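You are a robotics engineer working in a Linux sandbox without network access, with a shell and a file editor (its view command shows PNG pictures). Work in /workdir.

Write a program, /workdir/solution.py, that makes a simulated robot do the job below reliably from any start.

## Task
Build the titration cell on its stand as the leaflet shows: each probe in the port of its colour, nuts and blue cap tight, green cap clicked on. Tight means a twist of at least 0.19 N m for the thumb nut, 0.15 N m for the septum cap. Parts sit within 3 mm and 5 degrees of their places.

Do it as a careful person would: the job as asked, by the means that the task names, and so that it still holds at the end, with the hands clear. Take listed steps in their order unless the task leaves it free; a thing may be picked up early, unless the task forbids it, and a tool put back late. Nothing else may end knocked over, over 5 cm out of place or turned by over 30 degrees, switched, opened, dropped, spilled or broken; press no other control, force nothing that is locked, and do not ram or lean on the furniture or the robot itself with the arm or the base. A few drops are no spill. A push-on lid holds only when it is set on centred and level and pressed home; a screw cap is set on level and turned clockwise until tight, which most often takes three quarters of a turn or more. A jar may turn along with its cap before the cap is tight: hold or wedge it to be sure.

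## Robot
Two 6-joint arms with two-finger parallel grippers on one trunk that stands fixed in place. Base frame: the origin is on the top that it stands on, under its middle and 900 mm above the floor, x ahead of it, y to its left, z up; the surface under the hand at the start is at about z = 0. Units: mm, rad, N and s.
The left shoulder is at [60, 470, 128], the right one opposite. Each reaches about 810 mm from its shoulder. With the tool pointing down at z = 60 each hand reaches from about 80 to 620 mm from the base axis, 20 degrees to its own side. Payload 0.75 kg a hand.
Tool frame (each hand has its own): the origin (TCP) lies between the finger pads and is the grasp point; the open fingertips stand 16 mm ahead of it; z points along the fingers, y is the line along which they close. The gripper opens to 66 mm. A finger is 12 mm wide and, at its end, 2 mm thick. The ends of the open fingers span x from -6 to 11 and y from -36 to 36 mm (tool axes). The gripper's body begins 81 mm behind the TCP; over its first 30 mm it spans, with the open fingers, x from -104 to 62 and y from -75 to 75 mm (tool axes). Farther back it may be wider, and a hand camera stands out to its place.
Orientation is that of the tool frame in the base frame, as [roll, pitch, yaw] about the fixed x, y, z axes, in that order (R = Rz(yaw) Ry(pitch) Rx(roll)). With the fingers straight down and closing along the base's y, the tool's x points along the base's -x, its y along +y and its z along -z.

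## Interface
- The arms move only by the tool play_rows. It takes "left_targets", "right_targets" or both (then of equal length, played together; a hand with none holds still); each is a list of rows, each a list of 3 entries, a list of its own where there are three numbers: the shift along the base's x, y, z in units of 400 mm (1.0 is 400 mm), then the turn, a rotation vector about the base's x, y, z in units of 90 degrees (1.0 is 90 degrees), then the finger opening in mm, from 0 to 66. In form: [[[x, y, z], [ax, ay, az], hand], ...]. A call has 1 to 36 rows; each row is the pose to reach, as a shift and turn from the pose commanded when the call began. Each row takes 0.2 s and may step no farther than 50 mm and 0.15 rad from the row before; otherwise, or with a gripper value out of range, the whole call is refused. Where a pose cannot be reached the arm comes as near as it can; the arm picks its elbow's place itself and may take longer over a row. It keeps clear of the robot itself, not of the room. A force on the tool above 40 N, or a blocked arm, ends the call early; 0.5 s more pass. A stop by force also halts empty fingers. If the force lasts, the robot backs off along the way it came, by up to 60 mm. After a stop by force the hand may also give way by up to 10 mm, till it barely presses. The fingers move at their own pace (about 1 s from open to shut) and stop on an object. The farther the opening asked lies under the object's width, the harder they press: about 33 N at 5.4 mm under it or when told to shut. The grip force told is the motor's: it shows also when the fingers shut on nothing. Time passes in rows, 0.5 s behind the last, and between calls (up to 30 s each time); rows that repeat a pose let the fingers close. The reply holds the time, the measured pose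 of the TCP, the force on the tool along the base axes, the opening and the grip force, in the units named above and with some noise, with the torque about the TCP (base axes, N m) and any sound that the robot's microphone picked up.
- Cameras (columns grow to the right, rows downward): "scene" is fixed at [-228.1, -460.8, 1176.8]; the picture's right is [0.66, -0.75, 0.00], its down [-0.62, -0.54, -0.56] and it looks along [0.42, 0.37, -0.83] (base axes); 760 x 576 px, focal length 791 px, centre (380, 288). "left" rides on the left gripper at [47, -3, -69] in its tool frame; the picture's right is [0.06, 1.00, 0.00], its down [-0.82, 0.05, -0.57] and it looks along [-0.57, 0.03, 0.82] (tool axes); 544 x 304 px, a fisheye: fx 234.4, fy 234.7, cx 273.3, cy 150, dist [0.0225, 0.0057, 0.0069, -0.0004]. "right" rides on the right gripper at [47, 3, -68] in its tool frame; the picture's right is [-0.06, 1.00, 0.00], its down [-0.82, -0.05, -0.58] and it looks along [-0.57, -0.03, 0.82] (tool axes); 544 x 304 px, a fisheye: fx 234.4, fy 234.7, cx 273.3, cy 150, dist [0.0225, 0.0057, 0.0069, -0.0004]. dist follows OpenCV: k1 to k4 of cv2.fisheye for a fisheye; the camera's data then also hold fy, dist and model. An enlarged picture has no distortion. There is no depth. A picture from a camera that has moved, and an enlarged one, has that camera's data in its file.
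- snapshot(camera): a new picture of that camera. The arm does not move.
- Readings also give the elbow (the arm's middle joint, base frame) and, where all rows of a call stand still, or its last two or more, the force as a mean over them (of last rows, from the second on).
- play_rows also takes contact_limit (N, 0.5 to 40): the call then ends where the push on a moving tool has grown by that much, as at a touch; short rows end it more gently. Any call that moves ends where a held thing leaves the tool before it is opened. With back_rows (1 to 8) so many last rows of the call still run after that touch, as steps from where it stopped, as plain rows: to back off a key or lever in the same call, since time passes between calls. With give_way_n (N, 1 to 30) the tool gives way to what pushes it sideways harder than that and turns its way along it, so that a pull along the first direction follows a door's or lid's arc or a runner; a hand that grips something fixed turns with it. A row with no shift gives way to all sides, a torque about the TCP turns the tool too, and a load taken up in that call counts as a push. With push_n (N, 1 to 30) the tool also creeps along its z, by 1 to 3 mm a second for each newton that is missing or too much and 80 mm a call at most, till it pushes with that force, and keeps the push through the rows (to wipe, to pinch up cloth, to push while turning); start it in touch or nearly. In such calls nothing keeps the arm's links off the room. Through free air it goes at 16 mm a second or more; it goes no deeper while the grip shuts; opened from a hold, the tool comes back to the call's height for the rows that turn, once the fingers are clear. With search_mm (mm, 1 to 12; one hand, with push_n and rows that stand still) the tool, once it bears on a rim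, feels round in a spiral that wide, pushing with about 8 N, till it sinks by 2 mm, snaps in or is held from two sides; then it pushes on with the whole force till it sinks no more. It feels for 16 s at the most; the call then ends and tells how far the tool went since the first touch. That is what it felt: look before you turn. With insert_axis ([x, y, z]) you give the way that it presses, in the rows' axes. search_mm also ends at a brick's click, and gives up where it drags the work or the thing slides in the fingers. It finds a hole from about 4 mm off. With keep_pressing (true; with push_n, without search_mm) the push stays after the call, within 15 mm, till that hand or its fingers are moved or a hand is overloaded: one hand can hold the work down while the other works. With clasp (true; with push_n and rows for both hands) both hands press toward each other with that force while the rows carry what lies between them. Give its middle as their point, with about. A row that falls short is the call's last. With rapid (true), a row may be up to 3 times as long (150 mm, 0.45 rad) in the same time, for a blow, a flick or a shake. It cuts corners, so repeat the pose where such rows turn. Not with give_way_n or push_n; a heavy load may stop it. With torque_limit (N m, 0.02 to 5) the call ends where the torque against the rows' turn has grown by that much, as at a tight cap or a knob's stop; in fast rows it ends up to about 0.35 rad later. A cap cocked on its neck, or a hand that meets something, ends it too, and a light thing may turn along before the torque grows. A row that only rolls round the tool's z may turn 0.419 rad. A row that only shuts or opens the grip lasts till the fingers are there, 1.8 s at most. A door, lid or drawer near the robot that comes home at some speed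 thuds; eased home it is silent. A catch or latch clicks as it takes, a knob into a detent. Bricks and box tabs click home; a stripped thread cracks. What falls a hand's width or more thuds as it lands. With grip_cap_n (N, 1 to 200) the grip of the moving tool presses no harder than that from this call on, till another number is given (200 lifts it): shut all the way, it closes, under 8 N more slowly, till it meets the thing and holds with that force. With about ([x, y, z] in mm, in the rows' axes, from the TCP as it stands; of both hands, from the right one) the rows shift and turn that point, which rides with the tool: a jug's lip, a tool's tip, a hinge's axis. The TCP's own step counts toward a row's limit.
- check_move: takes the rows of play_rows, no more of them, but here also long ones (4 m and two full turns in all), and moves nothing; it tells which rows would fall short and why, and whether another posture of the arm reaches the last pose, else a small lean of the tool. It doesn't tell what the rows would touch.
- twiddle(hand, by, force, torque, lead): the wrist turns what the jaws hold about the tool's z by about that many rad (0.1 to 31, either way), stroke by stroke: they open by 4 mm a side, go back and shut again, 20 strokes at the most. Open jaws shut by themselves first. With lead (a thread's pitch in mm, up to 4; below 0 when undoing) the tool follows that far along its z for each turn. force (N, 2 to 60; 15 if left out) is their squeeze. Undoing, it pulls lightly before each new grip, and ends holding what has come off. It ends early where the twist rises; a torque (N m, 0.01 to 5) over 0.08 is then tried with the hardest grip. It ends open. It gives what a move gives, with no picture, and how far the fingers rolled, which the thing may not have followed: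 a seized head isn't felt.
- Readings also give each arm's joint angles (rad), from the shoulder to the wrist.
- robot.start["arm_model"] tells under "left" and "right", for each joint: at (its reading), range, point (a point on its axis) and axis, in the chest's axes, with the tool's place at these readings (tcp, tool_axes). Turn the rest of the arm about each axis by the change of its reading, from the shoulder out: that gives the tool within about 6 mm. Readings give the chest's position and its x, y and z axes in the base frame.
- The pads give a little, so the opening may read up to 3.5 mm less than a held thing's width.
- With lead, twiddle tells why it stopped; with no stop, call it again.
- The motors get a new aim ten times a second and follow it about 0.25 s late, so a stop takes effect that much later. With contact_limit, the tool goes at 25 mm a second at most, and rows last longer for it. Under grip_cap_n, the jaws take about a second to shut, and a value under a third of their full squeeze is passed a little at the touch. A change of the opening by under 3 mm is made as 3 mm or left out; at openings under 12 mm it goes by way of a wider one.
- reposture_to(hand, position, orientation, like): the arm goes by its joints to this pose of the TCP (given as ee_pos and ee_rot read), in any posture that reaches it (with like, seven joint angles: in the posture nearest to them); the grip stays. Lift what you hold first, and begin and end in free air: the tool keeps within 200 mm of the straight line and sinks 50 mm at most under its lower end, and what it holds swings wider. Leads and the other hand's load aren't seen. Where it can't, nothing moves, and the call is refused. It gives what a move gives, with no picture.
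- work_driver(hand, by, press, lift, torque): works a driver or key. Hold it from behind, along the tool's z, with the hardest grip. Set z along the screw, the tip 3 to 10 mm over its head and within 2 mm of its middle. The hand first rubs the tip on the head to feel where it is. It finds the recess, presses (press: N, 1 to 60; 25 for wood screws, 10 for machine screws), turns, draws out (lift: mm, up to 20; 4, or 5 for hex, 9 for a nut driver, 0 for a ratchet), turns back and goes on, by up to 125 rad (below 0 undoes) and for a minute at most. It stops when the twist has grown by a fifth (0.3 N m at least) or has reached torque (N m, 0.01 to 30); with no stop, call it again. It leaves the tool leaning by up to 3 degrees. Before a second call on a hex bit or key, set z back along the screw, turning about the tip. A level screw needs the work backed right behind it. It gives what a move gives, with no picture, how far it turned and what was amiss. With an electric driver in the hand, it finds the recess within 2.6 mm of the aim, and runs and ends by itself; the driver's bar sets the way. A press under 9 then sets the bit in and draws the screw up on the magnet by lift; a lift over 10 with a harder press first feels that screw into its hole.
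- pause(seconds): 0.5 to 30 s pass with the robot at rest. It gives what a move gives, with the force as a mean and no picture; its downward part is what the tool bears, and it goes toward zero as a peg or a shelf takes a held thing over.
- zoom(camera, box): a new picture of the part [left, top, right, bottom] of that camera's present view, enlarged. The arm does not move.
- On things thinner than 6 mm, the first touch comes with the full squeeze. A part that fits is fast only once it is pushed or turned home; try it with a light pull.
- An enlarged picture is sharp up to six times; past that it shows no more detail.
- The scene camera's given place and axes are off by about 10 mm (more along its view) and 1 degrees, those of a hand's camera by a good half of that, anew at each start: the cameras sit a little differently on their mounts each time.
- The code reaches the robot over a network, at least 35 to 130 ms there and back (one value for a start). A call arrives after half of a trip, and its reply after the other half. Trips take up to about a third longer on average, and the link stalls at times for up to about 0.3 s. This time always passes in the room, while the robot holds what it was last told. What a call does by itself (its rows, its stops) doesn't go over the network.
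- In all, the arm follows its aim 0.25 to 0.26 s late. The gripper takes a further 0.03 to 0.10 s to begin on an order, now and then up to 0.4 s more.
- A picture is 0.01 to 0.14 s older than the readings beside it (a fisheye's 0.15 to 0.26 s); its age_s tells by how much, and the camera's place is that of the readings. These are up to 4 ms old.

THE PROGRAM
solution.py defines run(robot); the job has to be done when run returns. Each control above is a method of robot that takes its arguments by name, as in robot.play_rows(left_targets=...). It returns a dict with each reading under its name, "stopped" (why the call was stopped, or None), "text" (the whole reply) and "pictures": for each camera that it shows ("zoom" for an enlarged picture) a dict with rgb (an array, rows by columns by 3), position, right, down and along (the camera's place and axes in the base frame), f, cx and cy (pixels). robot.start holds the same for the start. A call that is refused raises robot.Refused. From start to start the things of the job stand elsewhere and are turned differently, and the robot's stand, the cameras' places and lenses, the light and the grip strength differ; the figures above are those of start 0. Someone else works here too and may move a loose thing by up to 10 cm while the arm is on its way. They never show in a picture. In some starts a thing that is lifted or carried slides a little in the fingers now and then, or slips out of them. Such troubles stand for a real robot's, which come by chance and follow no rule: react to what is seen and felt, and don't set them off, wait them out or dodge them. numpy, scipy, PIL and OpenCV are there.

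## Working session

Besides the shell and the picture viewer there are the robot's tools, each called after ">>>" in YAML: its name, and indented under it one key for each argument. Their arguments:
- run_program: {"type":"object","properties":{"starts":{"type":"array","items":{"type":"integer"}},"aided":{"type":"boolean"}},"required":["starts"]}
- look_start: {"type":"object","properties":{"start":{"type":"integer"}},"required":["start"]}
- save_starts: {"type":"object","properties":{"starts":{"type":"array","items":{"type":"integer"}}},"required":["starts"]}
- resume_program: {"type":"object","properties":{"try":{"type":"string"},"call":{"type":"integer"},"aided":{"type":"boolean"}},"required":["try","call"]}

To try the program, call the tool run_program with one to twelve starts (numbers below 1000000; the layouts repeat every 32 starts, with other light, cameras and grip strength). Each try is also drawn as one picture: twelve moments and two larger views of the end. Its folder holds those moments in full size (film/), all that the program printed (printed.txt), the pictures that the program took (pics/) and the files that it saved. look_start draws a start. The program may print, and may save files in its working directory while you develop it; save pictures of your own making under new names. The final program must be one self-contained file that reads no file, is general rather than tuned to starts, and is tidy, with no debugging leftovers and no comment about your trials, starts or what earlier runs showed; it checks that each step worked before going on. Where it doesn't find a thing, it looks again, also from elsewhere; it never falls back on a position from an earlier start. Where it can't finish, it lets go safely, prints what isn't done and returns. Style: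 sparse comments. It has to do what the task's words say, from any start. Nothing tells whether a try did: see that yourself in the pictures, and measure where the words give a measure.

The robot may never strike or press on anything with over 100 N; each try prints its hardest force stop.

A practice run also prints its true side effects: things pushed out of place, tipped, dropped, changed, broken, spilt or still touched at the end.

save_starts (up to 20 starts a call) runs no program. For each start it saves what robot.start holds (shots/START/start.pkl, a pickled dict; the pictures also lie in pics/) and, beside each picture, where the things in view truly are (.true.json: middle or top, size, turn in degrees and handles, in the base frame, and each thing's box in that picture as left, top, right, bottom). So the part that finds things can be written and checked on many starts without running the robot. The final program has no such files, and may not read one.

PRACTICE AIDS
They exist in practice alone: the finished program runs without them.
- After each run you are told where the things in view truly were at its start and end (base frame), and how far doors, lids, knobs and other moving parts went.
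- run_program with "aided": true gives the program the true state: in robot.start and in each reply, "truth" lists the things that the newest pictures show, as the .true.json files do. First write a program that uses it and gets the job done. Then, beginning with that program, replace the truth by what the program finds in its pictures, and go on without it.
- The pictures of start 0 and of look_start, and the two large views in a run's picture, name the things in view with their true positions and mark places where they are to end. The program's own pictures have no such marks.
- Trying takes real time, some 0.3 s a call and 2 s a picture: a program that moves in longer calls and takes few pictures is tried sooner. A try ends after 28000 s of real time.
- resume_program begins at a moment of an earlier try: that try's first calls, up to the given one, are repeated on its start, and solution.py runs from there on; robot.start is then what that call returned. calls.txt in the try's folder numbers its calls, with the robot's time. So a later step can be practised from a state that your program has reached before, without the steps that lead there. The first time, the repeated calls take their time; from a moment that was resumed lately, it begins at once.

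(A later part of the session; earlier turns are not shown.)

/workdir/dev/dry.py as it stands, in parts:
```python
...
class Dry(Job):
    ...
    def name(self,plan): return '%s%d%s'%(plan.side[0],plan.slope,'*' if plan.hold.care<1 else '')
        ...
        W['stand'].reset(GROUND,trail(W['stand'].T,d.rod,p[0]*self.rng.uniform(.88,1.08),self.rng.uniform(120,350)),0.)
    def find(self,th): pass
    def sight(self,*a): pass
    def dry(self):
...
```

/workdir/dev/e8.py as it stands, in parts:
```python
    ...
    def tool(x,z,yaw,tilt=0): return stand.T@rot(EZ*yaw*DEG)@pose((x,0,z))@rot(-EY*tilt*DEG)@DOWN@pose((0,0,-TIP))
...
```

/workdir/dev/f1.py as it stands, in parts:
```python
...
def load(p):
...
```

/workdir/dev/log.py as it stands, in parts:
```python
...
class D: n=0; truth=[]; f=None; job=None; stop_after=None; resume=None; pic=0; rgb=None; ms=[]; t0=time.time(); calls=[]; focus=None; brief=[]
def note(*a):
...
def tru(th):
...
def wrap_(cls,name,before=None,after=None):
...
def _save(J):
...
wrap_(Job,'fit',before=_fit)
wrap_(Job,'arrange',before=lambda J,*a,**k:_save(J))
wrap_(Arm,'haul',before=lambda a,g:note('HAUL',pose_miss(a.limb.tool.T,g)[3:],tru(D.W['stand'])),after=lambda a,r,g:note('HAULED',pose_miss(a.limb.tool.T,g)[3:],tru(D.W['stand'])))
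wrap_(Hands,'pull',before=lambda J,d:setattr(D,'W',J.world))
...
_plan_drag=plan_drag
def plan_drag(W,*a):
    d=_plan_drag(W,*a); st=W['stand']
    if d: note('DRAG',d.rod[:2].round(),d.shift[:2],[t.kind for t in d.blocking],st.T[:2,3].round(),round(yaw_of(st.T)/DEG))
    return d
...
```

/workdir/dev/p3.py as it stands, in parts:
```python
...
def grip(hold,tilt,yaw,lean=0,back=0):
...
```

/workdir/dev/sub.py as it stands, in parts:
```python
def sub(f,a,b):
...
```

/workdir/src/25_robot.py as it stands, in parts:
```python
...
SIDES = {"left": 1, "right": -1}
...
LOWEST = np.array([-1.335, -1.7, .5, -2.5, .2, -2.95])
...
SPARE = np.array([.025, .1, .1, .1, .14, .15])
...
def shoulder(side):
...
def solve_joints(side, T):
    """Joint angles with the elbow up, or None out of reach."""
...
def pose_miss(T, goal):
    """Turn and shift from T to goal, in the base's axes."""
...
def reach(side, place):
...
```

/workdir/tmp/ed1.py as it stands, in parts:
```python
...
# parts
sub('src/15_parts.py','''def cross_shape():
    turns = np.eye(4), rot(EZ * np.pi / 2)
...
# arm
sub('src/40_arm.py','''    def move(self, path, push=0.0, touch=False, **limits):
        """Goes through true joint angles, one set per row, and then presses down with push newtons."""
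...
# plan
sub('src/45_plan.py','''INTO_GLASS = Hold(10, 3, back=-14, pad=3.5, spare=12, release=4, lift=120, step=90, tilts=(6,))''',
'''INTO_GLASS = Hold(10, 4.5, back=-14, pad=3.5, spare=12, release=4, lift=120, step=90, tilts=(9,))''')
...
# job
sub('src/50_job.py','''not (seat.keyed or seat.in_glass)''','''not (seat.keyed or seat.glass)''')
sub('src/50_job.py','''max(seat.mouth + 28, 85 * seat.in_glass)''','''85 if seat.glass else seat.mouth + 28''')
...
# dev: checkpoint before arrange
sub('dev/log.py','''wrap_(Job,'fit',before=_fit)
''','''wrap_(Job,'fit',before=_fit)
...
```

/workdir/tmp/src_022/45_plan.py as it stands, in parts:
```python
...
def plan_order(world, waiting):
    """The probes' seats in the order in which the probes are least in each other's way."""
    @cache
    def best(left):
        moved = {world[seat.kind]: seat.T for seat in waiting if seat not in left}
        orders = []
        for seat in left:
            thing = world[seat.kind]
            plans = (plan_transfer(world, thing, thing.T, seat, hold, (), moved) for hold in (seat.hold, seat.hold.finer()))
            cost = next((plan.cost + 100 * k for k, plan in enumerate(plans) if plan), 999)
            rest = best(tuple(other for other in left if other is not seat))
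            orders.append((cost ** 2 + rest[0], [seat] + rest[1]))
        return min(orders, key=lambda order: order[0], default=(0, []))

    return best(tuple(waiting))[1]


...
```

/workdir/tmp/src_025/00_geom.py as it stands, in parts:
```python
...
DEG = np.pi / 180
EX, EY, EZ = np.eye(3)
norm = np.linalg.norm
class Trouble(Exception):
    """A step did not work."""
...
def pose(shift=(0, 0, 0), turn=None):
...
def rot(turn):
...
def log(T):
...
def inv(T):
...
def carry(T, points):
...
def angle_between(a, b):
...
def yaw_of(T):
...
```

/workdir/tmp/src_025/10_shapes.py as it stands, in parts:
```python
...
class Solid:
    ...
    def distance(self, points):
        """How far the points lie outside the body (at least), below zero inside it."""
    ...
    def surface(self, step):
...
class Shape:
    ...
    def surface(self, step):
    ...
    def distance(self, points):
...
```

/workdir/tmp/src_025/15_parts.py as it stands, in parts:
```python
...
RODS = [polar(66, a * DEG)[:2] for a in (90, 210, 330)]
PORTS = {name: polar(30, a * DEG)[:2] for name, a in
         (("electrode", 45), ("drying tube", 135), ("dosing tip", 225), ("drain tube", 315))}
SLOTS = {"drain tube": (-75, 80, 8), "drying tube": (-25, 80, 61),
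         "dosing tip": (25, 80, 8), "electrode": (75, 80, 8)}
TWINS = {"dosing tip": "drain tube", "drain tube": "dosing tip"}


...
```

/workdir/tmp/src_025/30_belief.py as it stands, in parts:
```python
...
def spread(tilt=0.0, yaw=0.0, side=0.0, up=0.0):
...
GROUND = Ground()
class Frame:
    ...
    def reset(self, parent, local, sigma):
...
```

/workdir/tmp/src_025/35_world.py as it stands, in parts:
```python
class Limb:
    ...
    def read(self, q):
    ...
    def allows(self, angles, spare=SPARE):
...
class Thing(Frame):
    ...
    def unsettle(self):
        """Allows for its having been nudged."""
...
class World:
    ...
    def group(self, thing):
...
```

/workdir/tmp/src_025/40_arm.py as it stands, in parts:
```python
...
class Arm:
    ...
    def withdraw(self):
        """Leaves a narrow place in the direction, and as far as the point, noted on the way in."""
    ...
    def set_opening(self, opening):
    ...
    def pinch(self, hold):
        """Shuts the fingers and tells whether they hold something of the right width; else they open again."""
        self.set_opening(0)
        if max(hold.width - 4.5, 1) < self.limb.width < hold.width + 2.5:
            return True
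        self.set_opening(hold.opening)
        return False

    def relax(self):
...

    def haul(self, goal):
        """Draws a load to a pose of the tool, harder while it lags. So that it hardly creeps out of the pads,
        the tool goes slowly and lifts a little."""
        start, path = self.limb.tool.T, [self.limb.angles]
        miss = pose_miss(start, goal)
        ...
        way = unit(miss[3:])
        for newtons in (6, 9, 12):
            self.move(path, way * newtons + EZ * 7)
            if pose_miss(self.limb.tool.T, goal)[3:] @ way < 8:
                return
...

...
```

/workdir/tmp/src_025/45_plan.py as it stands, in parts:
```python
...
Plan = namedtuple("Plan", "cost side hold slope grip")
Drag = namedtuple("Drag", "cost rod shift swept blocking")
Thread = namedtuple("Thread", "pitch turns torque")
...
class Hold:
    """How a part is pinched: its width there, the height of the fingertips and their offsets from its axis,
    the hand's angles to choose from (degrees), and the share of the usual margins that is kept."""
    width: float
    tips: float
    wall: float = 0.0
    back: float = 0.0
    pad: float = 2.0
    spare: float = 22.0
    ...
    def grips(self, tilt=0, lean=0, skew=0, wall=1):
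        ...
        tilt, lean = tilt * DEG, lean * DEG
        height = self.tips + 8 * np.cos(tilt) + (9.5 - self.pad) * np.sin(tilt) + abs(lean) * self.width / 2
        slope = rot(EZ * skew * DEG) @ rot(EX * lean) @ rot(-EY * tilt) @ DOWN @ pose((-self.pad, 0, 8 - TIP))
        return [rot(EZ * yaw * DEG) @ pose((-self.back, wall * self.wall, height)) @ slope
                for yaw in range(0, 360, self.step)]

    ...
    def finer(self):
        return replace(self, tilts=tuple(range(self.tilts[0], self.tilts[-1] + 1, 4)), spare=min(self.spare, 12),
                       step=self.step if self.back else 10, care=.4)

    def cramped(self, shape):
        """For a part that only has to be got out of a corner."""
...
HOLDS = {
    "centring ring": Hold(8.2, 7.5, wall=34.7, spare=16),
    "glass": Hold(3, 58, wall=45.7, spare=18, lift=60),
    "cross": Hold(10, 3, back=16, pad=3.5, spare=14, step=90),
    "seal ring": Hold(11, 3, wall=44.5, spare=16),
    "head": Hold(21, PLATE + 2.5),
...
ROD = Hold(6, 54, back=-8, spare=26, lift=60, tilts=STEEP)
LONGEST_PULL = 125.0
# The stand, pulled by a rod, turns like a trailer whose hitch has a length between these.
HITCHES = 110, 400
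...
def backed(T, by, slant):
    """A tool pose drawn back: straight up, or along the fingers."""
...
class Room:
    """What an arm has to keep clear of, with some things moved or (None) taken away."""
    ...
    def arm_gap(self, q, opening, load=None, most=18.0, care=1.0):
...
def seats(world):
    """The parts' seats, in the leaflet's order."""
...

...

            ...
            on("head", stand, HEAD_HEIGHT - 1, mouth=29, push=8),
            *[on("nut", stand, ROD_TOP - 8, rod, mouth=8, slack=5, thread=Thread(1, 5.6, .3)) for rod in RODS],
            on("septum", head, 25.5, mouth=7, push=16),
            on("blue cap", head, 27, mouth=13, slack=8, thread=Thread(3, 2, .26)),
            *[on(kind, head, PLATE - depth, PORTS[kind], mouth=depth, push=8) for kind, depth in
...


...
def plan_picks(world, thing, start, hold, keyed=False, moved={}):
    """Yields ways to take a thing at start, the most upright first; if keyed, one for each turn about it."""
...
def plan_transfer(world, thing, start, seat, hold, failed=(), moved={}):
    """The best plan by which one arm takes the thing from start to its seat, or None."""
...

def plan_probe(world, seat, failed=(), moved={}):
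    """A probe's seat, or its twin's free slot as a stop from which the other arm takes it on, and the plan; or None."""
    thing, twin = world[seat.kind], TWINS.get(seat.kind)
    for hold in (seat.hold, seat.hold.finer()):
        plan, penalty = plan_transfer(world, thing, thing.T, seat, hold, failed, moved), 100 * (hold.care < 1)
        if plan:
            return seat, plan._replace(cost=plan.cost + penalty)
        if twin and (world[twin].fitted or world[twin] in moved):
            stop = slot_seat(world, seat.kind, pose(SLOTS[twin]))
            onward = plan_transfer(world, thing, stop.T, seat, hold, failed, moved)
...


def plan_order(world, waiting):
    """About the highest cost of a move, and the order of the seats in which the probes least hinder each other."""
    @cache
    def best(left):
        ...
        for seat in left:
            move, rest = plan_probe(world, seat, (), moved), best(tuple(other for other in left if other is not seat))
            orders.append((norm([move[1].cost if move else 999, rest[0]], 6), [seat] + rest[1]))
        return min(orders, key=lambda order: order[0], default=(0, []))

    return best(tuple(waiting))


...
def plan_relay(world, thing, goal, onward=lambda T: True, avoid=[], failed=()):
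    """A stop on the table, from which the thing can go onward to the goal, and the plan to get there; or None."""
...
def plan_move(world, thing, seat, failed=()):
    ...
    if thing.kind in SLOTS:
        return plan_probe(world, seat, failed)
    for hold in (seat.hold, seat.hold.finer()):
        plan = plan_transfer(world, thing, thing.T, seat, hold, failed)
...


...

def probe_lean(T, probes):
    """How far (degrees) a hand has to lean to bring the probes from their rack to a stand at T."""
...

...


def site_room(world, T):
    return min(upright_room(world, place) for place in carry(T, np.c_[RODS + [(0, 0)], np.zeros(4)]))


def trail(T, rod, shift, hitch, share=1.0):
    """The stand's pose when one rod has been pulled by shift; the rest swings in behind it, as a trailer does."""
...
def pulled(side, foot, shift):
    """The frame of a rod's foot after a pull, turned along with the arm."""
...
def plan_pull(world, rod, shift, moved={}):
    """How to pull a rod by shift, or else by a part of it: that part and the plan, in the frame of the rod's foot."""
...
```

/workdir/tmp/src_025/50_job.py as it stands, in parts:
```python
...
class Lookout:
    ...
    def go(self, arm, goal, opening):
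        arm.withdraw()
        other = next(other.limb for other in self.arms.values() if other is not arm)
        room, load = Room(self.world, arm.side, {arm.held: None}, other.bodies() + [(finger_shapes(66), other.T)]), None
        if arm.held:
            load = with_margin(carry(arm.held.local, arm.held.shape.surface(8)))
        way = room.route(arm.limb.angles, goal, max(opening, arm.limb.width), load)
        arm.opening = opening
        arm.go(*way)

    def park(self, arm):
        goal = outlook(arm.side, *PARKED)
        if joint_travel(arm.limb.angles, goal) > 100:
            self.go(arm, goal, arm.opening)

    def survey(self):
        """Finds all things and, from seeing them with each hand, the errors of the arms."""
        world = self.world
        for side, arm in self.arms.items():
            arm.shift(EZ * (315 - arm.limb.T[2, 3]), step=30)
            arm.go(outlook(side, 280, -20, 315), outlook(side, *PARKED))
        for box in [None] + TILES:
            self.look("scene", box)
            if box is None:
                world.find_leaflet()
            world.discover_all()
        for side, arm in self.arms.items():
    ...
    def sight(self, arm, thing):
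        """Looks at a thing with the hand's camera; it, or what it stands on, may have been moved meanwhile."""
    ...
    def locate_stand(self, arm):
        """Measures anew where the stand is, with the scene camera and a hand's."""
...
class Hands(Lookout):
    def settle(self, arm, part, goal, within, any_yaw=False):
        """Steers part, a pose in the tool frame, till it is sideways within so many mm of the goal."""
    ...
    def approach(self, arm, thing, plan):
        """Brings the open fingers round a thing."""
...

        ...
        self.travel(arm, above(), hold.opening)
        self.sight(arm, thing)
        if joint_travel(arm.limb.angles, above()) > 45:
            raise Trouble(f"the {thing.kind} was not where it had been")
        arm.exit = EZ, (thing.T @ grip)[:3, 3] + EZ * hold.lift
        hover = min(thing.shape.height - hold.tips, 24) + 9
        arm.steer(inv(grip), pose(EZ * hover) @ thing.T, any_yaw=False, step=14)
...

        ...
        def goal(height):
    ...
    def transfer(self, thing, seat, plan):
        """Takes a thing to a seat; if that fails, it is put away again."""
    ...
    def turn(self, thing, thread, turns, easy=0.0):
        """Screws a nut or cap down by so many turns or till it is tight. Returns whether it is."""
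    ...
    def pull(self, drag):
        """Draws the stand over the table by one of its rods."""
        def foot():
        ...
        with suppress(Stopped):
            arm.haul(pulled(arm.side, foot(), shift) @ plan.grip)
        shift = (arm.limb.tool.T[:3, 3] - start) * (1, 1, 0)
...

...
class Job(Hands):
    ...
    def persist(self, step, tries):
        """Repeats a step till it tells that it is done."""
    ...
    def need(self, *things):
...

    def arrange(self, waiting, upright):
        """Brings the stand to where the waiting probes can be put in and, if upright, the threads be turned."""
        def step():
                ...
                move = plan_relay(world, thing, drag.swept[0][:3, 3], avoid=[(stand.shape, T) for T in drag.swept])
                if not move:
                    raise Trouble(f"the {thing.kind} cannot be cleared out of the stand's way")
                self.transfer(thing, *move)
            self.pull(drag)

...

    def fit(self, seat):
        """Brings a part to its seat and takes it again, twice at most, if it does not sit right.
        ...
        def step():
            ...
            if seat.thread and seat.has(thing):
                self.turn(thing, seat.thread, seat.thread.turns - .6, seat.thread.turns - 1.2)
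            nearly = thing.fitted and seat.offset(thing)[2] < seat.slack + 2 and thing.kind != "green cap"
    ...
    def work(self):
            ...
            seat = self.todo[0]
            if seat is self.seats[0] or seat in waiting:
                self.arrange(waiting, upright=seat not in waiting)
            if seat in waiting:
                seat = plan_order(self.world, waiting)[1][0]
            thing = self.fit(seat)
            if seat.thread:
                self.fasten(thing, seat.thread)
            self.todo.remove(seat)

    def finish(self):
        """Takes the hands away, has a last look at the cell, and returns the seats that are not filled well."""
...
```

View /workdir/runs/031_start15/film.png

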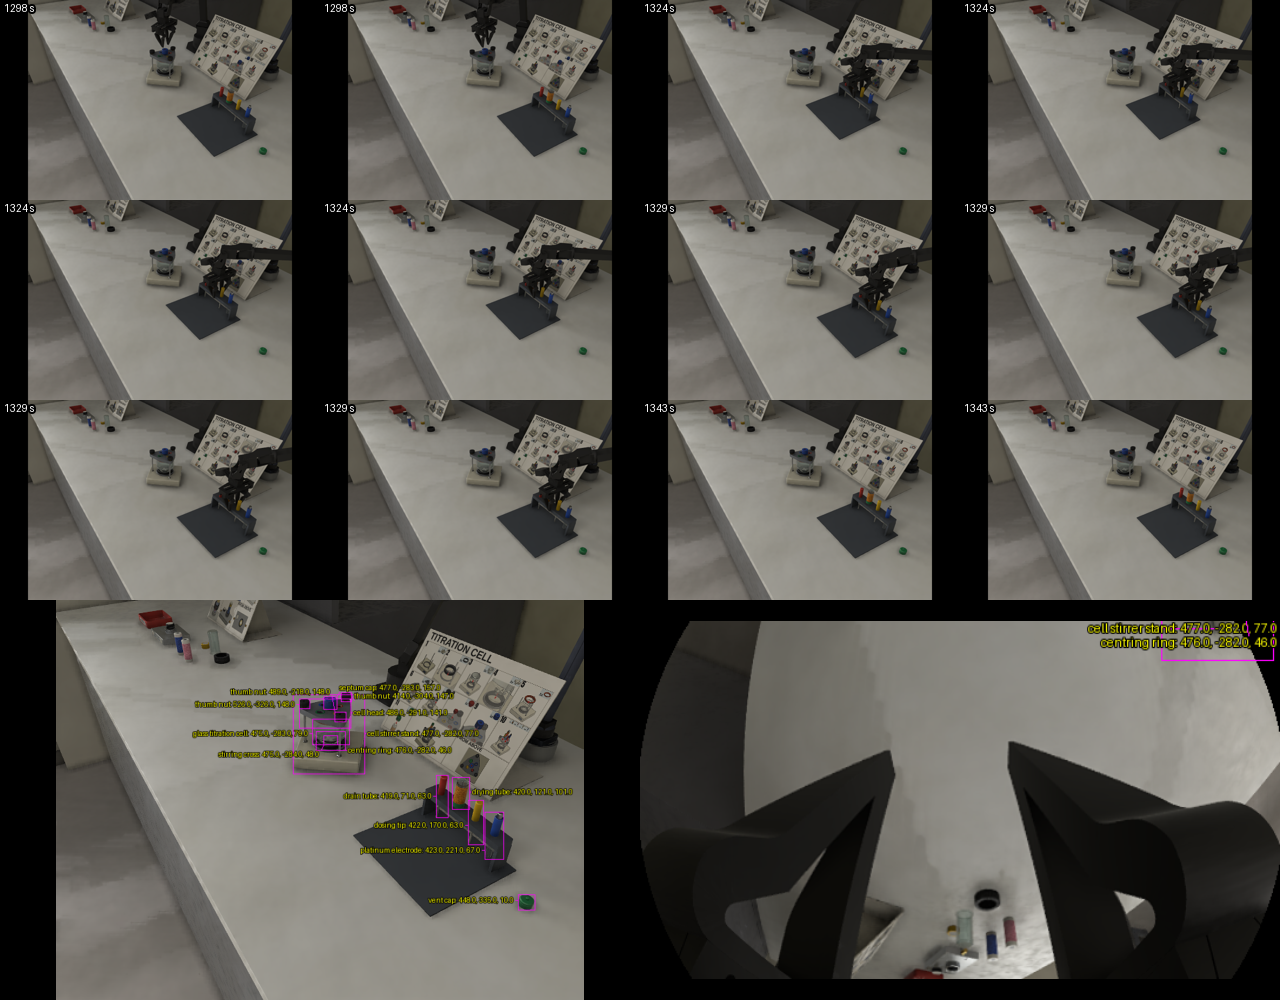

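```bash
cd /workdir/dev; cp -r ../src ../tmp/src_031; cat > e.py <<'E'
from sub import sub
import re
P='src/45_plan.py'; J='src/50_job.py'; A='src/40_arm.py'
sub('src/15_parts.py','TWINS = {"dosing tip": "drain tube", "drain tube": "dosing tip"}\n','')
sub(P,'''    wall: float = 0.0
''','''    wall: float = 0.0
    rim: float = 0.0
''')
sub(P,'''    """How a part is pinched: its width there, the height of the fingertips and their offsets from its axis,
    the hand's angles to choose from (degrees), and the share of the usual margins that is kept."""''',
'''    """How a part is pinched: its width there, the height of the fingertips and their offsets from its axis,
    the hand's angles to choose from (degrees), and the share of the usual margins that is kept.
    A tilted hand reaches less deep over a high rim, as the wall curves into its way."""''')
sub(P,'''        height = self.tips + 8 * np.cos(tilt) + (9.5 - self.pad) * np.sin(tilt) + abs(lean) * self.width / 2
''','''        tips, ahead = max(self.tips, self.rim - 22 / np.tan(tilt + .2)), 7 * np.sin(tilt) * (self.rim > 0) - self.back
        height = tips + 8 * np.cos(tilt) + (9.5 - self.pad) * np.sin(tilt) + abs(lean) * self.width / 2
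''')
sub(P,'''        return [rot(EZ * yaw * DEG) @ pose((-self.back, wall * self.wall, height)) @ slope
''','''        return [rot(EZ * yaw * DEG) @ pose((ahead, wall * self.wall, height)) @ slope
''')
sub(P,'''        return replace(self, tilts=tuple(range(self.tilts[0], self.tilts[-1] + 1, 4)), spare=min(self.spare, 12),
                       step=self.step if self.back else 10, care=.4)''','''        return replace(self, tilts=tuple(range(self.tilts[0], self.tilts[-1] + 1, 4)), care=.4,
                       spare=self.spare if self.wall else min(self.spare, 12), step=self.step if self.back else 10)''')
sub(P,'Hold(3, 58, wall=45.7, spare=18, lift=60)','Hold(3, 58, wall=45.7, rim=81.3, spare=18, lift=60)')
sub(P,'''LONGEST_PULL = 125.0
''','''BAR = Hold(39.4, 62, spare=18, lift=75, step=180, tilts=(0, 12, 24, 33))
LONGEST_PULL = 125.0
''')
sub(P,'Thread(1, 5.6, .3)','Thread(1, 5.55, .3)'); sub(P,'Thread(3, 2, .26)','Thread(3, 1.4, .26)')
s=open('../'+P).read()
a=s.index('def plan_probe('); b=s.index('def plan_order(')
s=s[:a]+'''def plan_probe(world, seat, failed=(), moved={}):
    thing = world[seat.kind]
    for hold in (seat.hold, seat.hold.finer()):
        plan = plan_transfer(world, thing, thing.T, seat, hold, failed, moved)
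        if plan:
            return plan._replace(cost=plan.cost + 100 * (hold.care < 1))


'''+s[b:]
a=s.index('def probe_lean('); b=s.index('def site_room(')
s=s[:a]+s[b:]
a=s.index('def plan_drag(')
s=s[:a]+'''def pick_cost(world, thing, moved={}):
    holds = HOLDS[thing.kind], HOLDS[thing.kind].cramped(thing.shape)
    return next((plan.cost + 40 * (hold.care < 1) for hold in holds
                 for plan in plan_picks(world, thing, thing.T, hold, moved=moved)), 999)


class Sweep:
    """Tells what the stand or the rack would run into on its way over the table."""

    def __init__(self, world, thing):
        self.foot = thing.shape.solids[0]
        self.parts = [t for t in world.things if t.known and t.parent is GROUND and t.kind in HOLDS]
        self.fixed = Room(world, "left", dict.fromkeys(self.parts + world.group(thing)))
        outline = self.foot.surface(14) * (1, 1, 0)
        self.outline = outline[(abs(outline) > self.foot.high - 10).any(1) & (abs(outline).max(1) > 70)] + EZ * 2
        self.start, self.at_first = thing.T[:3, 3], self.gap(thing.T)

    def gap(self, T):
        return self.fixed.gap(carry(T, self.outline), 0, 15, floor=False)

    def is_free(self, poses):
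        return all(self.gap(T) >= min(12, self.at_first - 3 + norm(T[:3, 3] - self.start) / 15) for T in poses)

    def blocking(self, poses):
        """The parts in the way; the first pose is the final one, round which they need room to be picked."""
        return [t for t in self.parts if min(self.foot.distance(carry(inv(T) @ t.T, t.shape.corners) * (1, 1, 0)).min()
                                             - 14 * (k < 2) for k, T in enumerate(poses)) < 8]


def lean(side, places, z):
    """About how far (degrees) a hand has to lean outward to get to places at the height z."""
    tilts, (x, y, _) = np.arange(0, 91, 3) * DEG, (places - shoulder(side)).T
    limits = 200 * np.sin(tilts) + np.sqrt(590 ** 2 - (z - 128 + 200 * np.cos(tilts)) ** 2)
    beyond = np.maximum(0, LOWEST[0] + SPARE[0] - np.arctan2(y, x) * SIDES[side]) * np.hypot(x, y)
    return np.interp(np.hypot(x, y), np.maximum.accumulate(limits), tilts / DEG) + beyond / 4


def rack_shifts(world, kinds):
    """Shifts of the rack, and a function of the stand's pose that tells how hard the probes are to bring
    from each of them."""
    rack, walls = world["rack"], Room(world, "left", dict.fromkeys(world.things))
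    shifts = np.array([(x, y, 0.0) for x in range(-160, 161, 16) for y in range(-288, 289, 16)])
    outline = carry(rack.T, Sweep(world, rack).outline)
    shifts = shifts[[not shift.any() or walls.gap(outline + shift, 0, 15, floor=False) > 12 for shift in shifts]]
    leans = np.array([[lean(side, world[kind].middle + shifts, 200) for kind in kinds] for side in SIDES])
    effort = 6 * shifts.any(1) + .02 * norm(shifts, axis=1)

    def costs(T):
        ports = carry(T, [(*PORTS[kind], 0) for kind in kinds])
        worst = np.maximum(leans, [lean(side, ports, 270)[:, None] for side in SIDES]).min(0).max(0)
        apart = norm(np.maximum(abs(carry(inv(rack.T), T[:3, 3] - shifts)[:, :2]) - (125, 110), 0), axis=1)
        return np.maximum(worst, 40) + effort + np.maximum(0, 120 - apart) * shifts.any(1) / 2

    return shifts, costs


def plan_drag(world):
    """Where to pull the stand so that an upright hand reaches its threads, and the probes get there; or None."""
    def strain(T):
        room = site_room(world, T)
        return 999 if room < 4 else probe_costs(T).min() + 1.5 * max(0, 24 - room)

    stand, probe_costs = world["stand"], rack_shifts(world, SLOTS)[1]
    sweep, options, best = Sweep(world, stand), [], None
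    for at, x, y in product(RODS, range(-420, 201, 15), range(-300, 301, 15)):
        rod, shift = np.array([*at, 0]), np.array([x, y, 0.0])
        if norm(shift) > 25 and angle_between(stand.T[:3, :3] @ rod, shift) < 80 * DEG:
            cost = max(strain(trail(stand.T, rod, shift, hitch)) for hitch in HITCHES) + .04 * norm(shift)
            options.append((cost, rod, shift))
    for cost, rod, shift in sorted(options, key=lambda option: option[0]):
        if cost > (best.cost if best else 300):
            break
        shares = np.linspace(1, 0, int(norm(shift) / 20) + 1, endpoint=False)
        swept = [trail(stand.T, rod, shift, hitch, share) for share in shares for hitch in HITCHES]
        if sweep.is_free(swept):
            blocking = sweep.blocking(swept)
            cost += 4 * len(blocking)
            if (not best or cost < best.cost) and plan_pull(world, rod, shift, dict.fromkeys(blocking)):
                best = Drag(cost, rod, shift, swept, blocking)
    if best:
        after = {stand: best.swept[0], **dict.fromkeys(best.blocking)}
        best.blocking.extend(t for t in sweep.parts if t not in after
                             and pick_cost(world, t, after) > max(pick_cost(world, t) + 8, 36))
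    return best


def plan_bar(world, goal, moved={}):
    """How to hold the rack by its bar so as to slide it to goal, or None."""
    rack = world["rack"]
    for care, tilt, side in product((1, .4), BAR.tilts, SIDES):
        here, there = Room(world, side, moved), Room(world, side, {**moved, rack: goal})
        for x in (0, -50, 50, -94, 94):
            grips = [pose((x, 80, 0)) @ grip for grip in BAR.grips(tilt)]
            grips = [grip for grip in grips if there.stance([goal @ grip], BAR.opening, BAR.lift, care)]
            stance = here.stance([rack.T @ grip for grip in grips], BAR.opening, BAR.lift, care)
            if stance:
                return Plan(tilt + stance.cost, side, BAR, tilt, grips[stance.index])


def plan_slide(world, kinds):
    """Where to slide the rack so that these probes are clearly easier to bring to the stand; or None."""
    rack = world["rack"]
    shifts, costs = rack_shifts(world, kinds)
    sweep, costs = Sweep(world, rack), costs(world["stand"].T)
    present = costs[~shifts.any(1)][0]
    for i in takewhile(lambda i: present > 50 and costs[i] < present, np.argsort(costs)):
        shares = np.linspace(1, 0, int(norm(shifts[i]) / 20) + 1, endpoint=False)
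        swept = [pose(shifts[i] * share) @ rack.T for share in shares]
        if sweep.is_free(swept) and plan_bar(world, swept[0], dict.fromkeys(sweep.blocking(swept))):
            return Drag(costs[i], None, shifts[i], swept, sweep.blocking(swept))
'''
open('../'+P,'w').write(s)
sub(P,'''            move, rest = plan_probe(world, seat, (), moved), best(tuple(other for other in left if other is not seat))
            orders.append((norm([move[1].cost if move else 999, rest[0]], 6), [seat] + rest[1]))''','''            plan, rest = plan_probe(world, seat, (), moved), best(tuple(other for other in left if other is not seat))
            orders.append((norm([plan.cost if plan else 999, rest[0]], 6), [seat] + rest[1]))''')
sub(P,'''    """About the highest cost of a move, and the order of the seats in which the probes least hinder each other."""''','''    """The order of the seats in which the probes least hinder each other."""''')
sub(P,'    return best(tuple(waiting))\n','    return best(tuple(waiting))[1]\n')
sub(P,'''        return plan_probe(world, seat, failed)
''','''        plan = plan_probe(world, seat, failed)
        return plan and (seat, plan)
''')
sub(A,'self.limb.width < hold.width + 2.5','self.limb.width < hold.width + 4')
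sub(A,'''    def haul(self, goal):
''','''    def haul(self, goal, forces, lift):
''')
sub(A,'''        for newtons in (6, 9, 12):
            self.move(path, way * newtons + EZ * 7)''','''        for newtons in forces:
            self.move(path, way * newtons + EZ * lift)''')
sub(J,'arm.haul(pulled(arm.side, foot(), shift) @ plan.grip)','arm.haul(pulled(arm.side, foot(), shift) @ plan.grip, (6, 9, 12), 7)')
sub(J,'''        self.sight(arm, thing)
        self.settle(arm, inv(grip), thing.T, 1.0)
''','''        self.sight(arm, thing)
        if norm((arm.limb.tool.T - thing.T @ grip)[:2, 3]) > 16:
            raise Trouble(f"the {thing.kind} was not where it had been")
        self.settle(arm, inv(grip), thing.T, 1.0)
''')
sub(J,'''        arm.withdraw()
        self.locate_stand(arm)


# ---''','''        arm.withdraw()
        self.locate_stand(arm)

    def slide(self, goal):
        """Slides the rack over the table by its bar."""
        rack, plan = self.world["rack"], plan_bar(self.world, goal)
        if not plan:
            raise Trouble("there is no room to slide the rack")
        arm = self.arms[plan.side]
        self.approach(arm, rack, plan)
        if not arm.pinch(BAR):
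            raise Trouble("the fingers missed the rack")
        held = inv(arm.limb.tool.T) @ rack.T
        with suppress(Stopped):
            arm.haul(goal @ inv(held), (1.5, 3.5), 1.5)
        arm.relax()
        T = arm.limb.tool.T @ held
        rack.reset(GROUND, pose((*T[:2, 3], 0), EZ * yaw_of(T)), spread(.15, 3, 5, .2))
        arm.set_opening(BAR.opening)
        arm.exit = EZ, arm.limb.tool.T[:3, 3] + EZ * BAR.lift
        arm.withdraw()
        self.sight(arm, rack)


# ---''')
s=open('../'+J).read()
a=s.index('    def arrange('); b=s.index('    def fit(')
s=s[:a]+'''    def clear_way(self, mover, drag):
        for thing in drag.blocking:
            avoid = [(mover.shape, T) for T in drag.swept]
            move = plan_relay(self.world, thing, drag.swept[0][:3, 3], avoid=avoid)
            if not move:
                raise Trouble(f"the {thing.kind} cannot be cleared out of the {mover.kind}'s way")
            self.transfer(thing, *move)

    def bring_stand(self):
        """Pulls the stand, while it is empty, to where an upright hand can turn its nuts."""
        stand = self.world["stand"]
        self.need(stand, self.world["rack"])
        drag = site_room(self.world, stand.T) < 4 and plan_drag(self.world)
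        if drag:
            self.clear_way(stand, drag)
            self.pull(drag)
        return not drag

    def bring_rack(self):
        """Slides the rack to where one hand can take each probe to its port."""
        rack = self.world["rack"]
        self.need(self.world["stand"], rack)
        drag = plan_slide(self.world, [seat.kind for seat in self.todo if seat.kind in SLOTS])
        if drag:
            self.clear_way(rack, drag)
            rack.origin = rack.T if rack.origin is None else rack.origin
            self.slide(drag.swept[0])
        return not drag

    def return_rack(self):
        rack = self.world["rack"]
        self.need(rack)
        if rack.origin is None or norm(pose_miss(rack.T, rack.origin) * (0, 0, 120, 1, 1, 0)) < 22:
            return True
        self.slide(rack.origin)

'''+s[b:]
open('../'+J,'w').write(s)
sub(J,'self.turn(thing, seat.thread, seat.thread.turns - .6, seat.thread.turns - 1.2)','self.turn(thing, seat.thread, seat.thread.turns, seat.thread.turns - .6)')
sub(J,'''            if seat is self.seats[0] or seat in waiting:
                self.arrange(waiting, upright=seat not in waiting)
            if seat in waiting:
                seat = plan_order(self.world, waiting)[1][0]
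''','''            if seat is self.seats[0]:
                self.persist(self.bring_stand, 16)
            if seat in waiting:
                self.persist(self.bring_rack, 6)
                seat = plan_order(self.world, waiting)[0]
''')
sub(J,'''            self.todo.remove(seat)
''','''            self.todo.remove(seat)
        self.persist(self.return_rack, 5)
''')
sub(J,'''                if not move:
                    raise Trouble(f"no arm can bring''','''                if not move:
                    thing.unsettle()
                    self.check_table()
                    raise Trouble(f"no arm can bring''')
sub('dev/dry.py','''    def find(self,th): pass
''','''    def slide(self,goal):
        W=self.world; p=plan_bar(W,goal)
        if not p: self.txt.append('BAR?'); raise Trouble('no bar')
        self.txt.append('R%d,%d%s'%(*(goal-W['rack'].T)[:2,3],self.name(p))+'@%d'%p.grip[0,3])
        W['rack'].reset(GROUND,pose(self.rng.normal(0,4,3)*(1,1,0))@goal@rot(EZ*self.rng.normal(0,.03)),0.)
    def check_table(self): pass
    def find(self,th): pass
''')
sub('dev/log.py',"wrap_(Job,'arrange',before=lambda J,*a,**k:_save(J))","for _n in('bring_stand','bring_rack','return_rack'): wrap_(Job,_n,before=lambda J,*a,**k:_save(J))\nwrap_(Hands,'slide',before=lambda J,g:(setattr(D,'W',J.world),note('SLIDE',(g-J.world['rack'].T)[:2,3])))")
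sub('dev/log.py',"wrap_(Arm,'haul',before=lambda a,g:note('HAUL',pose_miss(a.limb.tool.T,g)[3:],tru(D.W['stand'])),after=lambda a,r,g:","wrap_(Arm,'haul',before=lambda a,g,*k:note('HAUL',pose_miss(a.limb.tool.T,g)[3:],tru(D.W['stand'])),after=lambda a,r,g,*k:")
E
python e.py; (python dry.py 3 15 0 1 14 7 > ../tmp/d1.txt 2>&1 & python dry.py 4 17 8 16 11 19 > ../tmp/d2.txt 2>&1; wait); cat ../tmp/d1.txt ../tmp/d2.txt
```

```text
3 (hea:r0) (sea:r0) (gla:r40) (nut:r12) D-75,-90r33 D-50,-70r24 D-52,-60r24 D-60,-60r24 cen:r12 gla:r0 cro:r13 sea:r0 hea:r0 nut:r12@r nut:r0@r (nut:l0) nut:r0@r (sep:l66*) sep:r0 blu:r12@r (gre:r0) R-80,-144l0@48 dra:r12 dry:r24 dos:r33 ele:r45 gre:r0 R83,130l0@48 30s
15 (cen:r0) (gla:r0) (sep:r24) D-90,-40r33 D-90,-30r24 D-90,-45r24 cen:r12 gla:r0 (cro:l12) cro:r13 sea:r12 hea:r0 (nut:l33) nut:r0@r (nut:l12) nut:r0@r (nut:l12) nut:r0@r sep:r0 (blu:l12) blu:r0@r R-48,-96l0@-2 dry:r24 dra:r12 dos:r33 ele:r40 (gre:l0) gre:r0 R45,92l0@-2 17s
0 cen:l12 gla:l0 (cro:r0) cro:l13 sea:l0 hea:l0 nut:l40@l (nut:r12) nut:l0@l (nut:r0) nut:l0@l (sep:r0) sep:l12 blu:l0@l R-80,32r0@-2 dra:l12 dry:l12 dos:l33 ele:l40 (gre:r24) gre:l12 R79,-31r0@-2 10s
1 cen:l12 gla:l0 (cro:r0) cro:l13 sea:l0 hea:l0 nut:l0@l nut:l33@l nut:r24@l sep:l12 blu:l24@l dra:l24 dry:l33 dos:l40 ele:r52 gre:l24 7s
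14 cen:l12 gla:l0 (cro:l34*) cro:l13 sea:l0 hea:l0 nut:l0@l nut:l12@l nut:l24@l (sep:r24) sep:l12 blu:l12@l R-112,16r0@-2 dos:l33 ele:l40 dra:l12 dry:l24 (gre:r0) gre:l0 R109,-12r0@-2 9s
7 (gla:l0) D-30,90l24 cen:r12 gla:l0 (cro:r12) cro:r13 sea:l0 hea:l0 nut:r24@r nut:r24@l nut:r12@l sep:l0 blu:r12@l dra:r33 ele:r12 dos:r24 dry:r12 gre:r12 11s
4 (hea:r0) (cen:r0) (gla:r0) D-37,-97r24 D-60,-45r24 cen:r12 gla:r0 (cro:l89*) cro:r13 sea:r12 hea:r0 nut:r24@r (nut:l24) nut:r0@r (nut:l24) nut:r0@r sep:r12 (blu:l24) blu:r0@r (gre:l12) R-64,-96l0@-2 dos:r33 dra:r12 dry:r12 ele:r45 (gre:l24) gre:r12 R70,96l0@-2 16s
17 (cen:r0) (nut:r24) D-70,-75r40 D-67,-75r24 D-75,-60r24 cen:r12 (gla:r48*) gla:r0 (cro:r12) cro:r13 sea:r24 hea:r0 nut:l45@r nut:r0@r (nut:l24) nut:r0@r (sep:l24) sep:r0 (blu:l24) blu:r0@r R-64,-192l0@-2 dos:r33 ele:r45 dra:r12 dry:r24 (gre:l24) (gre:r12*) gre:r0 R65,195l0@-2 33s
8 (sep:l24) D45,60l24 cen:l12 gla:l0 cro:l13 sea:l0 hea:l0 nut:l0@l nut:l12@l (nut:r0) nut:l0@l sep:l24 blu:l12@l R-80,32r0@-2 dos:l33 dry:l12 dra:l12 ele:l40 gre:l45 R85,-30r0@-2 9s
16 cen:l12 gla:l12 (cro:r0) cro:l13 sea:l0 hea:l0 nut:l0@l nut:l12@l nut:l33@l sep:l0 blu:l12@l dra:l24 dry:l24 dos:r40 ele:l52 gre:l0 7s
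11 (gla:l0) D60,0l24 cen:l12 gla:l0 (cro:r33) cro:l13 sea:l0 hea:l0 nut:l0@l (nut:r33) nut:l24@l nut:r33@l (sep:r0) sep:l0 blu:l33@l ele:l40 dra:l12 dry:l12 dos:l24 (gre:r0) gre:l0 10s
19 D45,0r24 cen:l12 gla:l0 (cro:r9*) cro:r13 sea:l0 hea:l12 nut:r24@r nut:r12@l nut:r0@r sep:r12 blu:r0@r ele:r0 dos:r12 dry:r0 dra:r0 gre:r24 8s
```

```bash
cd /workdir/dev; cat > v3.py <<'E'
from dry import *
def show(W,th,moved={}):
    h=HOLDS[th.kind].cramped(th.shape); res=[]
    for side in SIDES:
      if reach(side,th.middle)>800: continue
      R=Room(W,side,{**moved,th:None})
      for tilt in (42,45,48,51,54,57,60):
        for ln in h.leans:
          for sk in ((0,-14,14,-28,28) if h.back else (0,)):
           for wall in ((1,-1) if h.wall else (1,)):
            for g in h.grips(tilt,ln,sk,wall):
                qs=[solve_joints(side,backed(th.T@g,z,False)) for z in (0,h.lift)]
                if all(R.limb.allows(q,SPARE*.4) for q in qs):
                    gap=min(R.arm_gap(q,h.opening,care=.4) for q in qs)
                    if gap>1: res.append((side[0],tilt,ln,sk,wall,round(gap,1),'q2 %.2f q3 %.2f q4 %.2f'%(min(q[2] for q in qs),qs[0][3],min(q[4] for q in qs))))
    for r in res[:45]: print(*r)
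    print(len(res))
J=Dry(4); W=J.world; th=W['cross']; print(th.middle,yaw_of(th.T)/DEG,[reach(s,th.middle) for s in SIDES]); show(W,th,{W['stand']:None})
J=Dry(17); W=J.world; th=W['glass']; show(W,th); print(pick_cost(W,th),pick_cost(W,th,{W['stand']:pose((430,-190,0))}))
E
python v3.py
```

```text
[703.    65.     5.75] -68.0 [np.float64(759.9171007419164), np.float64(836.4651815825928)]
l 45 24 14 1 3.4 q2 0.59 q3 -0.01 q4 0.52
l 48 -24 -28 1 3.2 q2 0.62 q3 0.27 q4 0.47
l 48 16 14 1 4.1 q2 0.56 q3 -0.28 q4 0.55
l 48 16 28 1 4.1 q2 0.58 q3 0.19 q4 0.53
l 48 24 0 1 3.2 q2 0.57 q3 -0.54 q4 0.57
l 48 24 14 1 3.2 q2 0.69 q3 -0.10 q4 0.42
l 48 24 28 1 3.2 q2 0.62 q3 0.44 q4 0.51
l 51 -24 -28 1 2.9 q2 0.69 q3 0.42 q4 0.40
l 51 0 28 1 6.3 q2 0.60 q3 -0.30 q4 0.51
l 51 8 28 1 5.0 q2 0.65 q3 -0.08 q4 0.45
l 51 16 14 1 3.9 q2 0.66 q3 -0.40 q4 0.46
l 51 16 28 1 3.9 q2 0.69 q3 0.19 q4 0.41
l 51 24 0 1 2.9 q2 0.63 q3 -0.69 q4 0.53
l 51 24 14 1 2.9 q2 0.76 q3 -0.23 q4 0.34
l 51 24 28 1 2.9 q2 0.73 q3 0.48 q4 0.40
l 54 -24 -28 1 2.7 q2 0.75 q3 0.62 q4 0.35
l 54 -16 -28 1 3.2 q2 0.64 q3 0.65 q4 0.49
l 54 -16 28 1 3.6 q2 0.61 q3 -0.74 q4 0.56
l 54 -8 28 1 4.7 q2 0.66 q3 -0.59 q4 0.48
l 54 0 28 1 6.0 q2 0.71 q3 -0.40 q4 0.41
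l 54 8 14 1 4.7 q2 0.63 q3 -0.64 q4 0.52
l 54 8 28 1 4.7 q2 0.75 q3 -0.15 q4 0.35
l 54 16 14 1 3.6 q2 0.74 q3 -0.56 q4 0.39
l 54 16 28 1 3.6 q2 0.78 q3 0.18 q4 0.31
l 54 24 0 1 2.7 q2 0.68 q3 -0.84 q4 0.51
l 54 24 14 1 2.7 q2 0.82 q3 -0.44 q4 0.27
l 54 24 28 1 2.7 q2 0.81 q3 0.55 q4 0.30
l 57 -24 -28 1 2.4 q2 0.80 q3 0.86 q4 0.32
l 57 -24 28 1 2.4 q2 0.67 q3 -0.99 q4 0.55
l 57 -16 28 1 3.3 q2 0.71 q3 -0.88 q4 0.47
l 57 -8 28 1 4.4 q2 0.76 q3 -0.74 q4 0.39
l 57 0 28 1 5.7 q2 0.79 q3 -0.54 q4 0.32
l 57 8 14 1 4.4 q2 0.72 q3 -0.80 q4 0.46
l 57 16 14 1 3.3 q2 0.80 q3 -0.77 q4 0.34
l 57 24 0 1 2.4 q2 0.72 q3 -1.00 q4 0.51
l 60 0 14 1 2.2 q2 0.69 q3 -0.99 q4 0.53
l 60 8 14 1 3.0 q2 0.78 q3 -1.00 q4 0.42
l 60 16 14 1 2.8 q2 0.85 q3 -1.03 q4 0.31
l 60 24 0 1 2.1 q2 0.75 q3 -1.15 q4 0.51
39
r 45 0 0 1 18.0 q2 0.59 q3 0.36 q4 0.75
r 45 0 0 1 18.0 q2 0.56 q3 0.14 q4 0.71
r 45 0 0 -1 18.0 q2 0.59 q3 -0.38 q4 0.76
r 45 0 0 -1 18.0 q2 0.57 q3 -0.16 q4 0.71
r 48 0 0 1 18.0 q2 0.71 q3 0.43 q4 0.66
r 48 0 0 1 18.0 q2 0.66 q3 0.60 q4 0.79
r 48 0 0 1 18.0 q2 0.58 q3 -0.11 q4 0.64
r 48 0 0 1 18.0 q2 0.69 q3 0.17 q4 0.60
r 48 0 0 -1 18.0 q2 0.64 q3 -0.62 q4 0.80
r 48 0 0 -1 18.0 q2 0.71 q3 -0.45 q4 0.67
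r 48 0 0 -1 18.0 q2 0.70 q3 -0.20 q4 0.60
r 48 0 0 -1 18.0 q2 0.60 q3 0.09 q4 0.63
r 51 0 0 1 18.0 q2 0.81 q3 0.52 q4 0.57
r 51 0 0 1 18.0 q2 0.75 q3 0.70 q4 0.72
r 51 0 0 1 18.0 q2 0.60 q3 0.78 q4 0.91
r 51 0 0 1 18.0 q2 0.70 q3 -0.14 q4 0.53
r 51 0 0 1 18.0 q2 0.79 q3 0.21 q4 0.50
r 51 0 0 -1 18.0 q2 0.58 q3 -0.79 q4 0.93
r 51 0 0 -1 18.0 q2 0.74 q3 -0.71 q4 0.74
r 51 0 0 -1 18.0 q2 0.80 q3 -0.55 q4 0.59
r 51 0 0 -1 18.0 q2 0.80 q3 -0.25 q4 0.50
r 51 0 0 -1 18.0 q2 0.72 q3 0.11 q4 0.52
r 54 0 0 1 18.0 q2 0.88 q3 0.64 q4 0.50
r 54 0 0 1 18.0 q2 0.83 q3 0.81 q4 0.66
r 54 0 0 1 18.0 q2 0.69 q3 0.87 q4 0.87
r 54 0 0 1 18.0 q2 0.63 q3 -0.48 q4 0.57
r 54 0 0 1 18.0 q2 0.80 q3 -0.18 q4 0.43
r 54 0 0 1 18.0 q2 0.88 q3 0.28 q4 0.40
r 54 0 0 -1 18.0 q2 0.67 q3 -0.88 q4 0.89
r 54 0 0 -1 18.0 q2 0.82 q3 -0.82 q4 0.68
r 54 0 0 -1 18.0 q2 0.88 q3 -0.66 q4 0.51
r 54 0 0 -1 18.0 q2 0.88 q3 -0.32 q4 0.41
r 54 0 0 -1 18.0 q2 0.81 q3 0.14 q4 0.42
r 54 0 0 -1 18.0 q2 0.65 q3 0.46 q4 0.55
r 57 0 0 1 18.0 q2 0.95 q3 0.78 q4 0.44
r 57 0 0 1 18.0 q2 0.89 q3 0.93 q4 0.62
r 57 0 0 1 18.0 q2 0.76 q3 0.97 q4 0.83
r 57 0 0 1 18.0 q2 0.73 q3 -0.60 q4 0.48
r 57 0 0 1 18.0 q2 0.88 q3 -0.24 q4 0.33
r 57 0 0 1 18.0 q2 0.95 q3 0.37 q4 0.32
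r 57 0 0 -1 18.0 q2 0.74 q3 -0.97 q4 0.85
r 57 0 0 -1 18.0 q2 0.88 q3 -0.94 q4 0.64
r 57 0 0 -1 18.0 q2 0.95 q3 -0.81 q4 0.45
r 57 0 0 -1 18.0 q2 0.95 q3 -0.43 q4 0.32
r 57 0 0 -1 18.0 q2 0.89 q3 0.19 q4 0.32
56
94.24848791036119 94.24848791036119
```

```bash
cd /workdir/dev; python - <<'E'
import pickle,glob,numpy as np
s=pickle.load(open(glob.glob('/workdir/shots/*/start.pkl')[0],'rb'))
m=s['arm_model']['right']
print(m if not isinstance(m,dict) else {k:v for k,v in m.items()})
lo=[]
for f in sorted(glob.glob('/workdir/runs/*/calls.pkl')):
    try: C=pickle.load(open(f,'rb'))
    except Exception: continue
    for n,c in enumerate(C):
        if isinstance(c,tuple) and len(c)==3:
            for h in('left','right'):
                q=c[2].get(h+'_joint angles')
                if q and c[0]=='play_rows' and h+'_targets' in c[1]: lo.append((q[3],f.split('/')[3],n,'out of reach' in c[2].get('text','')))
lo.sort(); print(lo[:25]); print([l for l in lo if l[3]][:20])
E
```

```text
{'at': [0.90164, 0.26215, 0.0, 1.23168, 0.00052, 1.664, 0.8971], 'range': [[-3.05433, 3.05433], [-1.81514, 1.22173], [0.0, 0.0], [0.03491, 3.10669], [-3.05433, 3.05433], [-1.8326, 2.19911], [-3.05433, 3.05433]], 'point': [[60.0, -470.0, -48.0], [60.0, -470.0, 0.0], [60.0, -470.0, 0.0], [143.9, -363.9, 274.4], [267.6, -207.5, 289.7], [329.5, -129.3, 297.4], [328.4, -130.6, 192.7]], 'axis': [[0.0, 0.0, 1.0], [-0.7843, 0.6203, 0.0], [0.0, 0.0, 0.0], [-0.7843, 0.6203, 0.0], [0.6185, 0.782, 0.0769], [-0.7844, 0.6203, 0.0006], [-0.0105, -0.0124, -0.9999]], 'slides': [False, False, False, False, False, False, False], 'tcp': [327.4, -131.8, 97.7], 'tool_axes': [[-0.9999, -0.0038, 0.0098], [-0.0039, 0.9999, -0.0123], [-0.0097, -0.0124, -0.9999]]}
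[(0.199, '011_start12', 84, True), (0.199, '011_start12', 88, True), (0.199, '011_start12', 89, True), (0.199, '011_start12', 90, True), (0.199, '011_start12', 91, True), (0.199, '011_start12', 92, True), (0.202, '011_start12', 81, False), (0.213, '011_start12', 80, True), (0.23, '011_start8', 161, True), (0.251, '011_start12', 77, True), (0.361, '018_start14', 0, False), (0.361, '022_start14', 0, False), (0.442, '025_start15', 3, False), (0.475, '011_start12', 99, True), (0.492, '016_start8', 637, False), (0.492, '018_start14', 678, False), (0.536, '025_start15', 769, False), (0.545, '018_start8', 628, False), (0.545, '025_start4', 191, False), (0.548, '030_start15', 11, False), (0.569, '022_start14', 88, False), (0.574, '022_start14', 96, False), (0.579, '025_start4', 201, False), (0.586, '011_start12', 0, False), (0.586, '016_start12', 0, False)]
[(0.199, '011_start12', 84, True), (0.199, '011_start12', 88, True), (0.199, '011_start12', 89, True), (0.199, '011_start12', 90, True), (0.199, '011_start12', 91, True), (0.199, '011_start12', 92, True), (0.213, '011_start12', 80, True), (0.23, '011_start8', 161, True), (0.251, '011_start12', 77, True), (0.475, '011_start12', 99, True), (0.723, '011_start12', 97, True), (0.726, '011_start12', 95, True), (0.883, '011_start8', 151, True), (0.888, '016_start8', 750, True), (0.969, '011_start8', 153, True), (0.979, '011_start8', 158, True), (0.983, '011_start8', 157, True), (1.004, '011_start8', 155, True), (1.005, '011_start8', 156, True), (1.496, '011_start12', 119, True)]
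```

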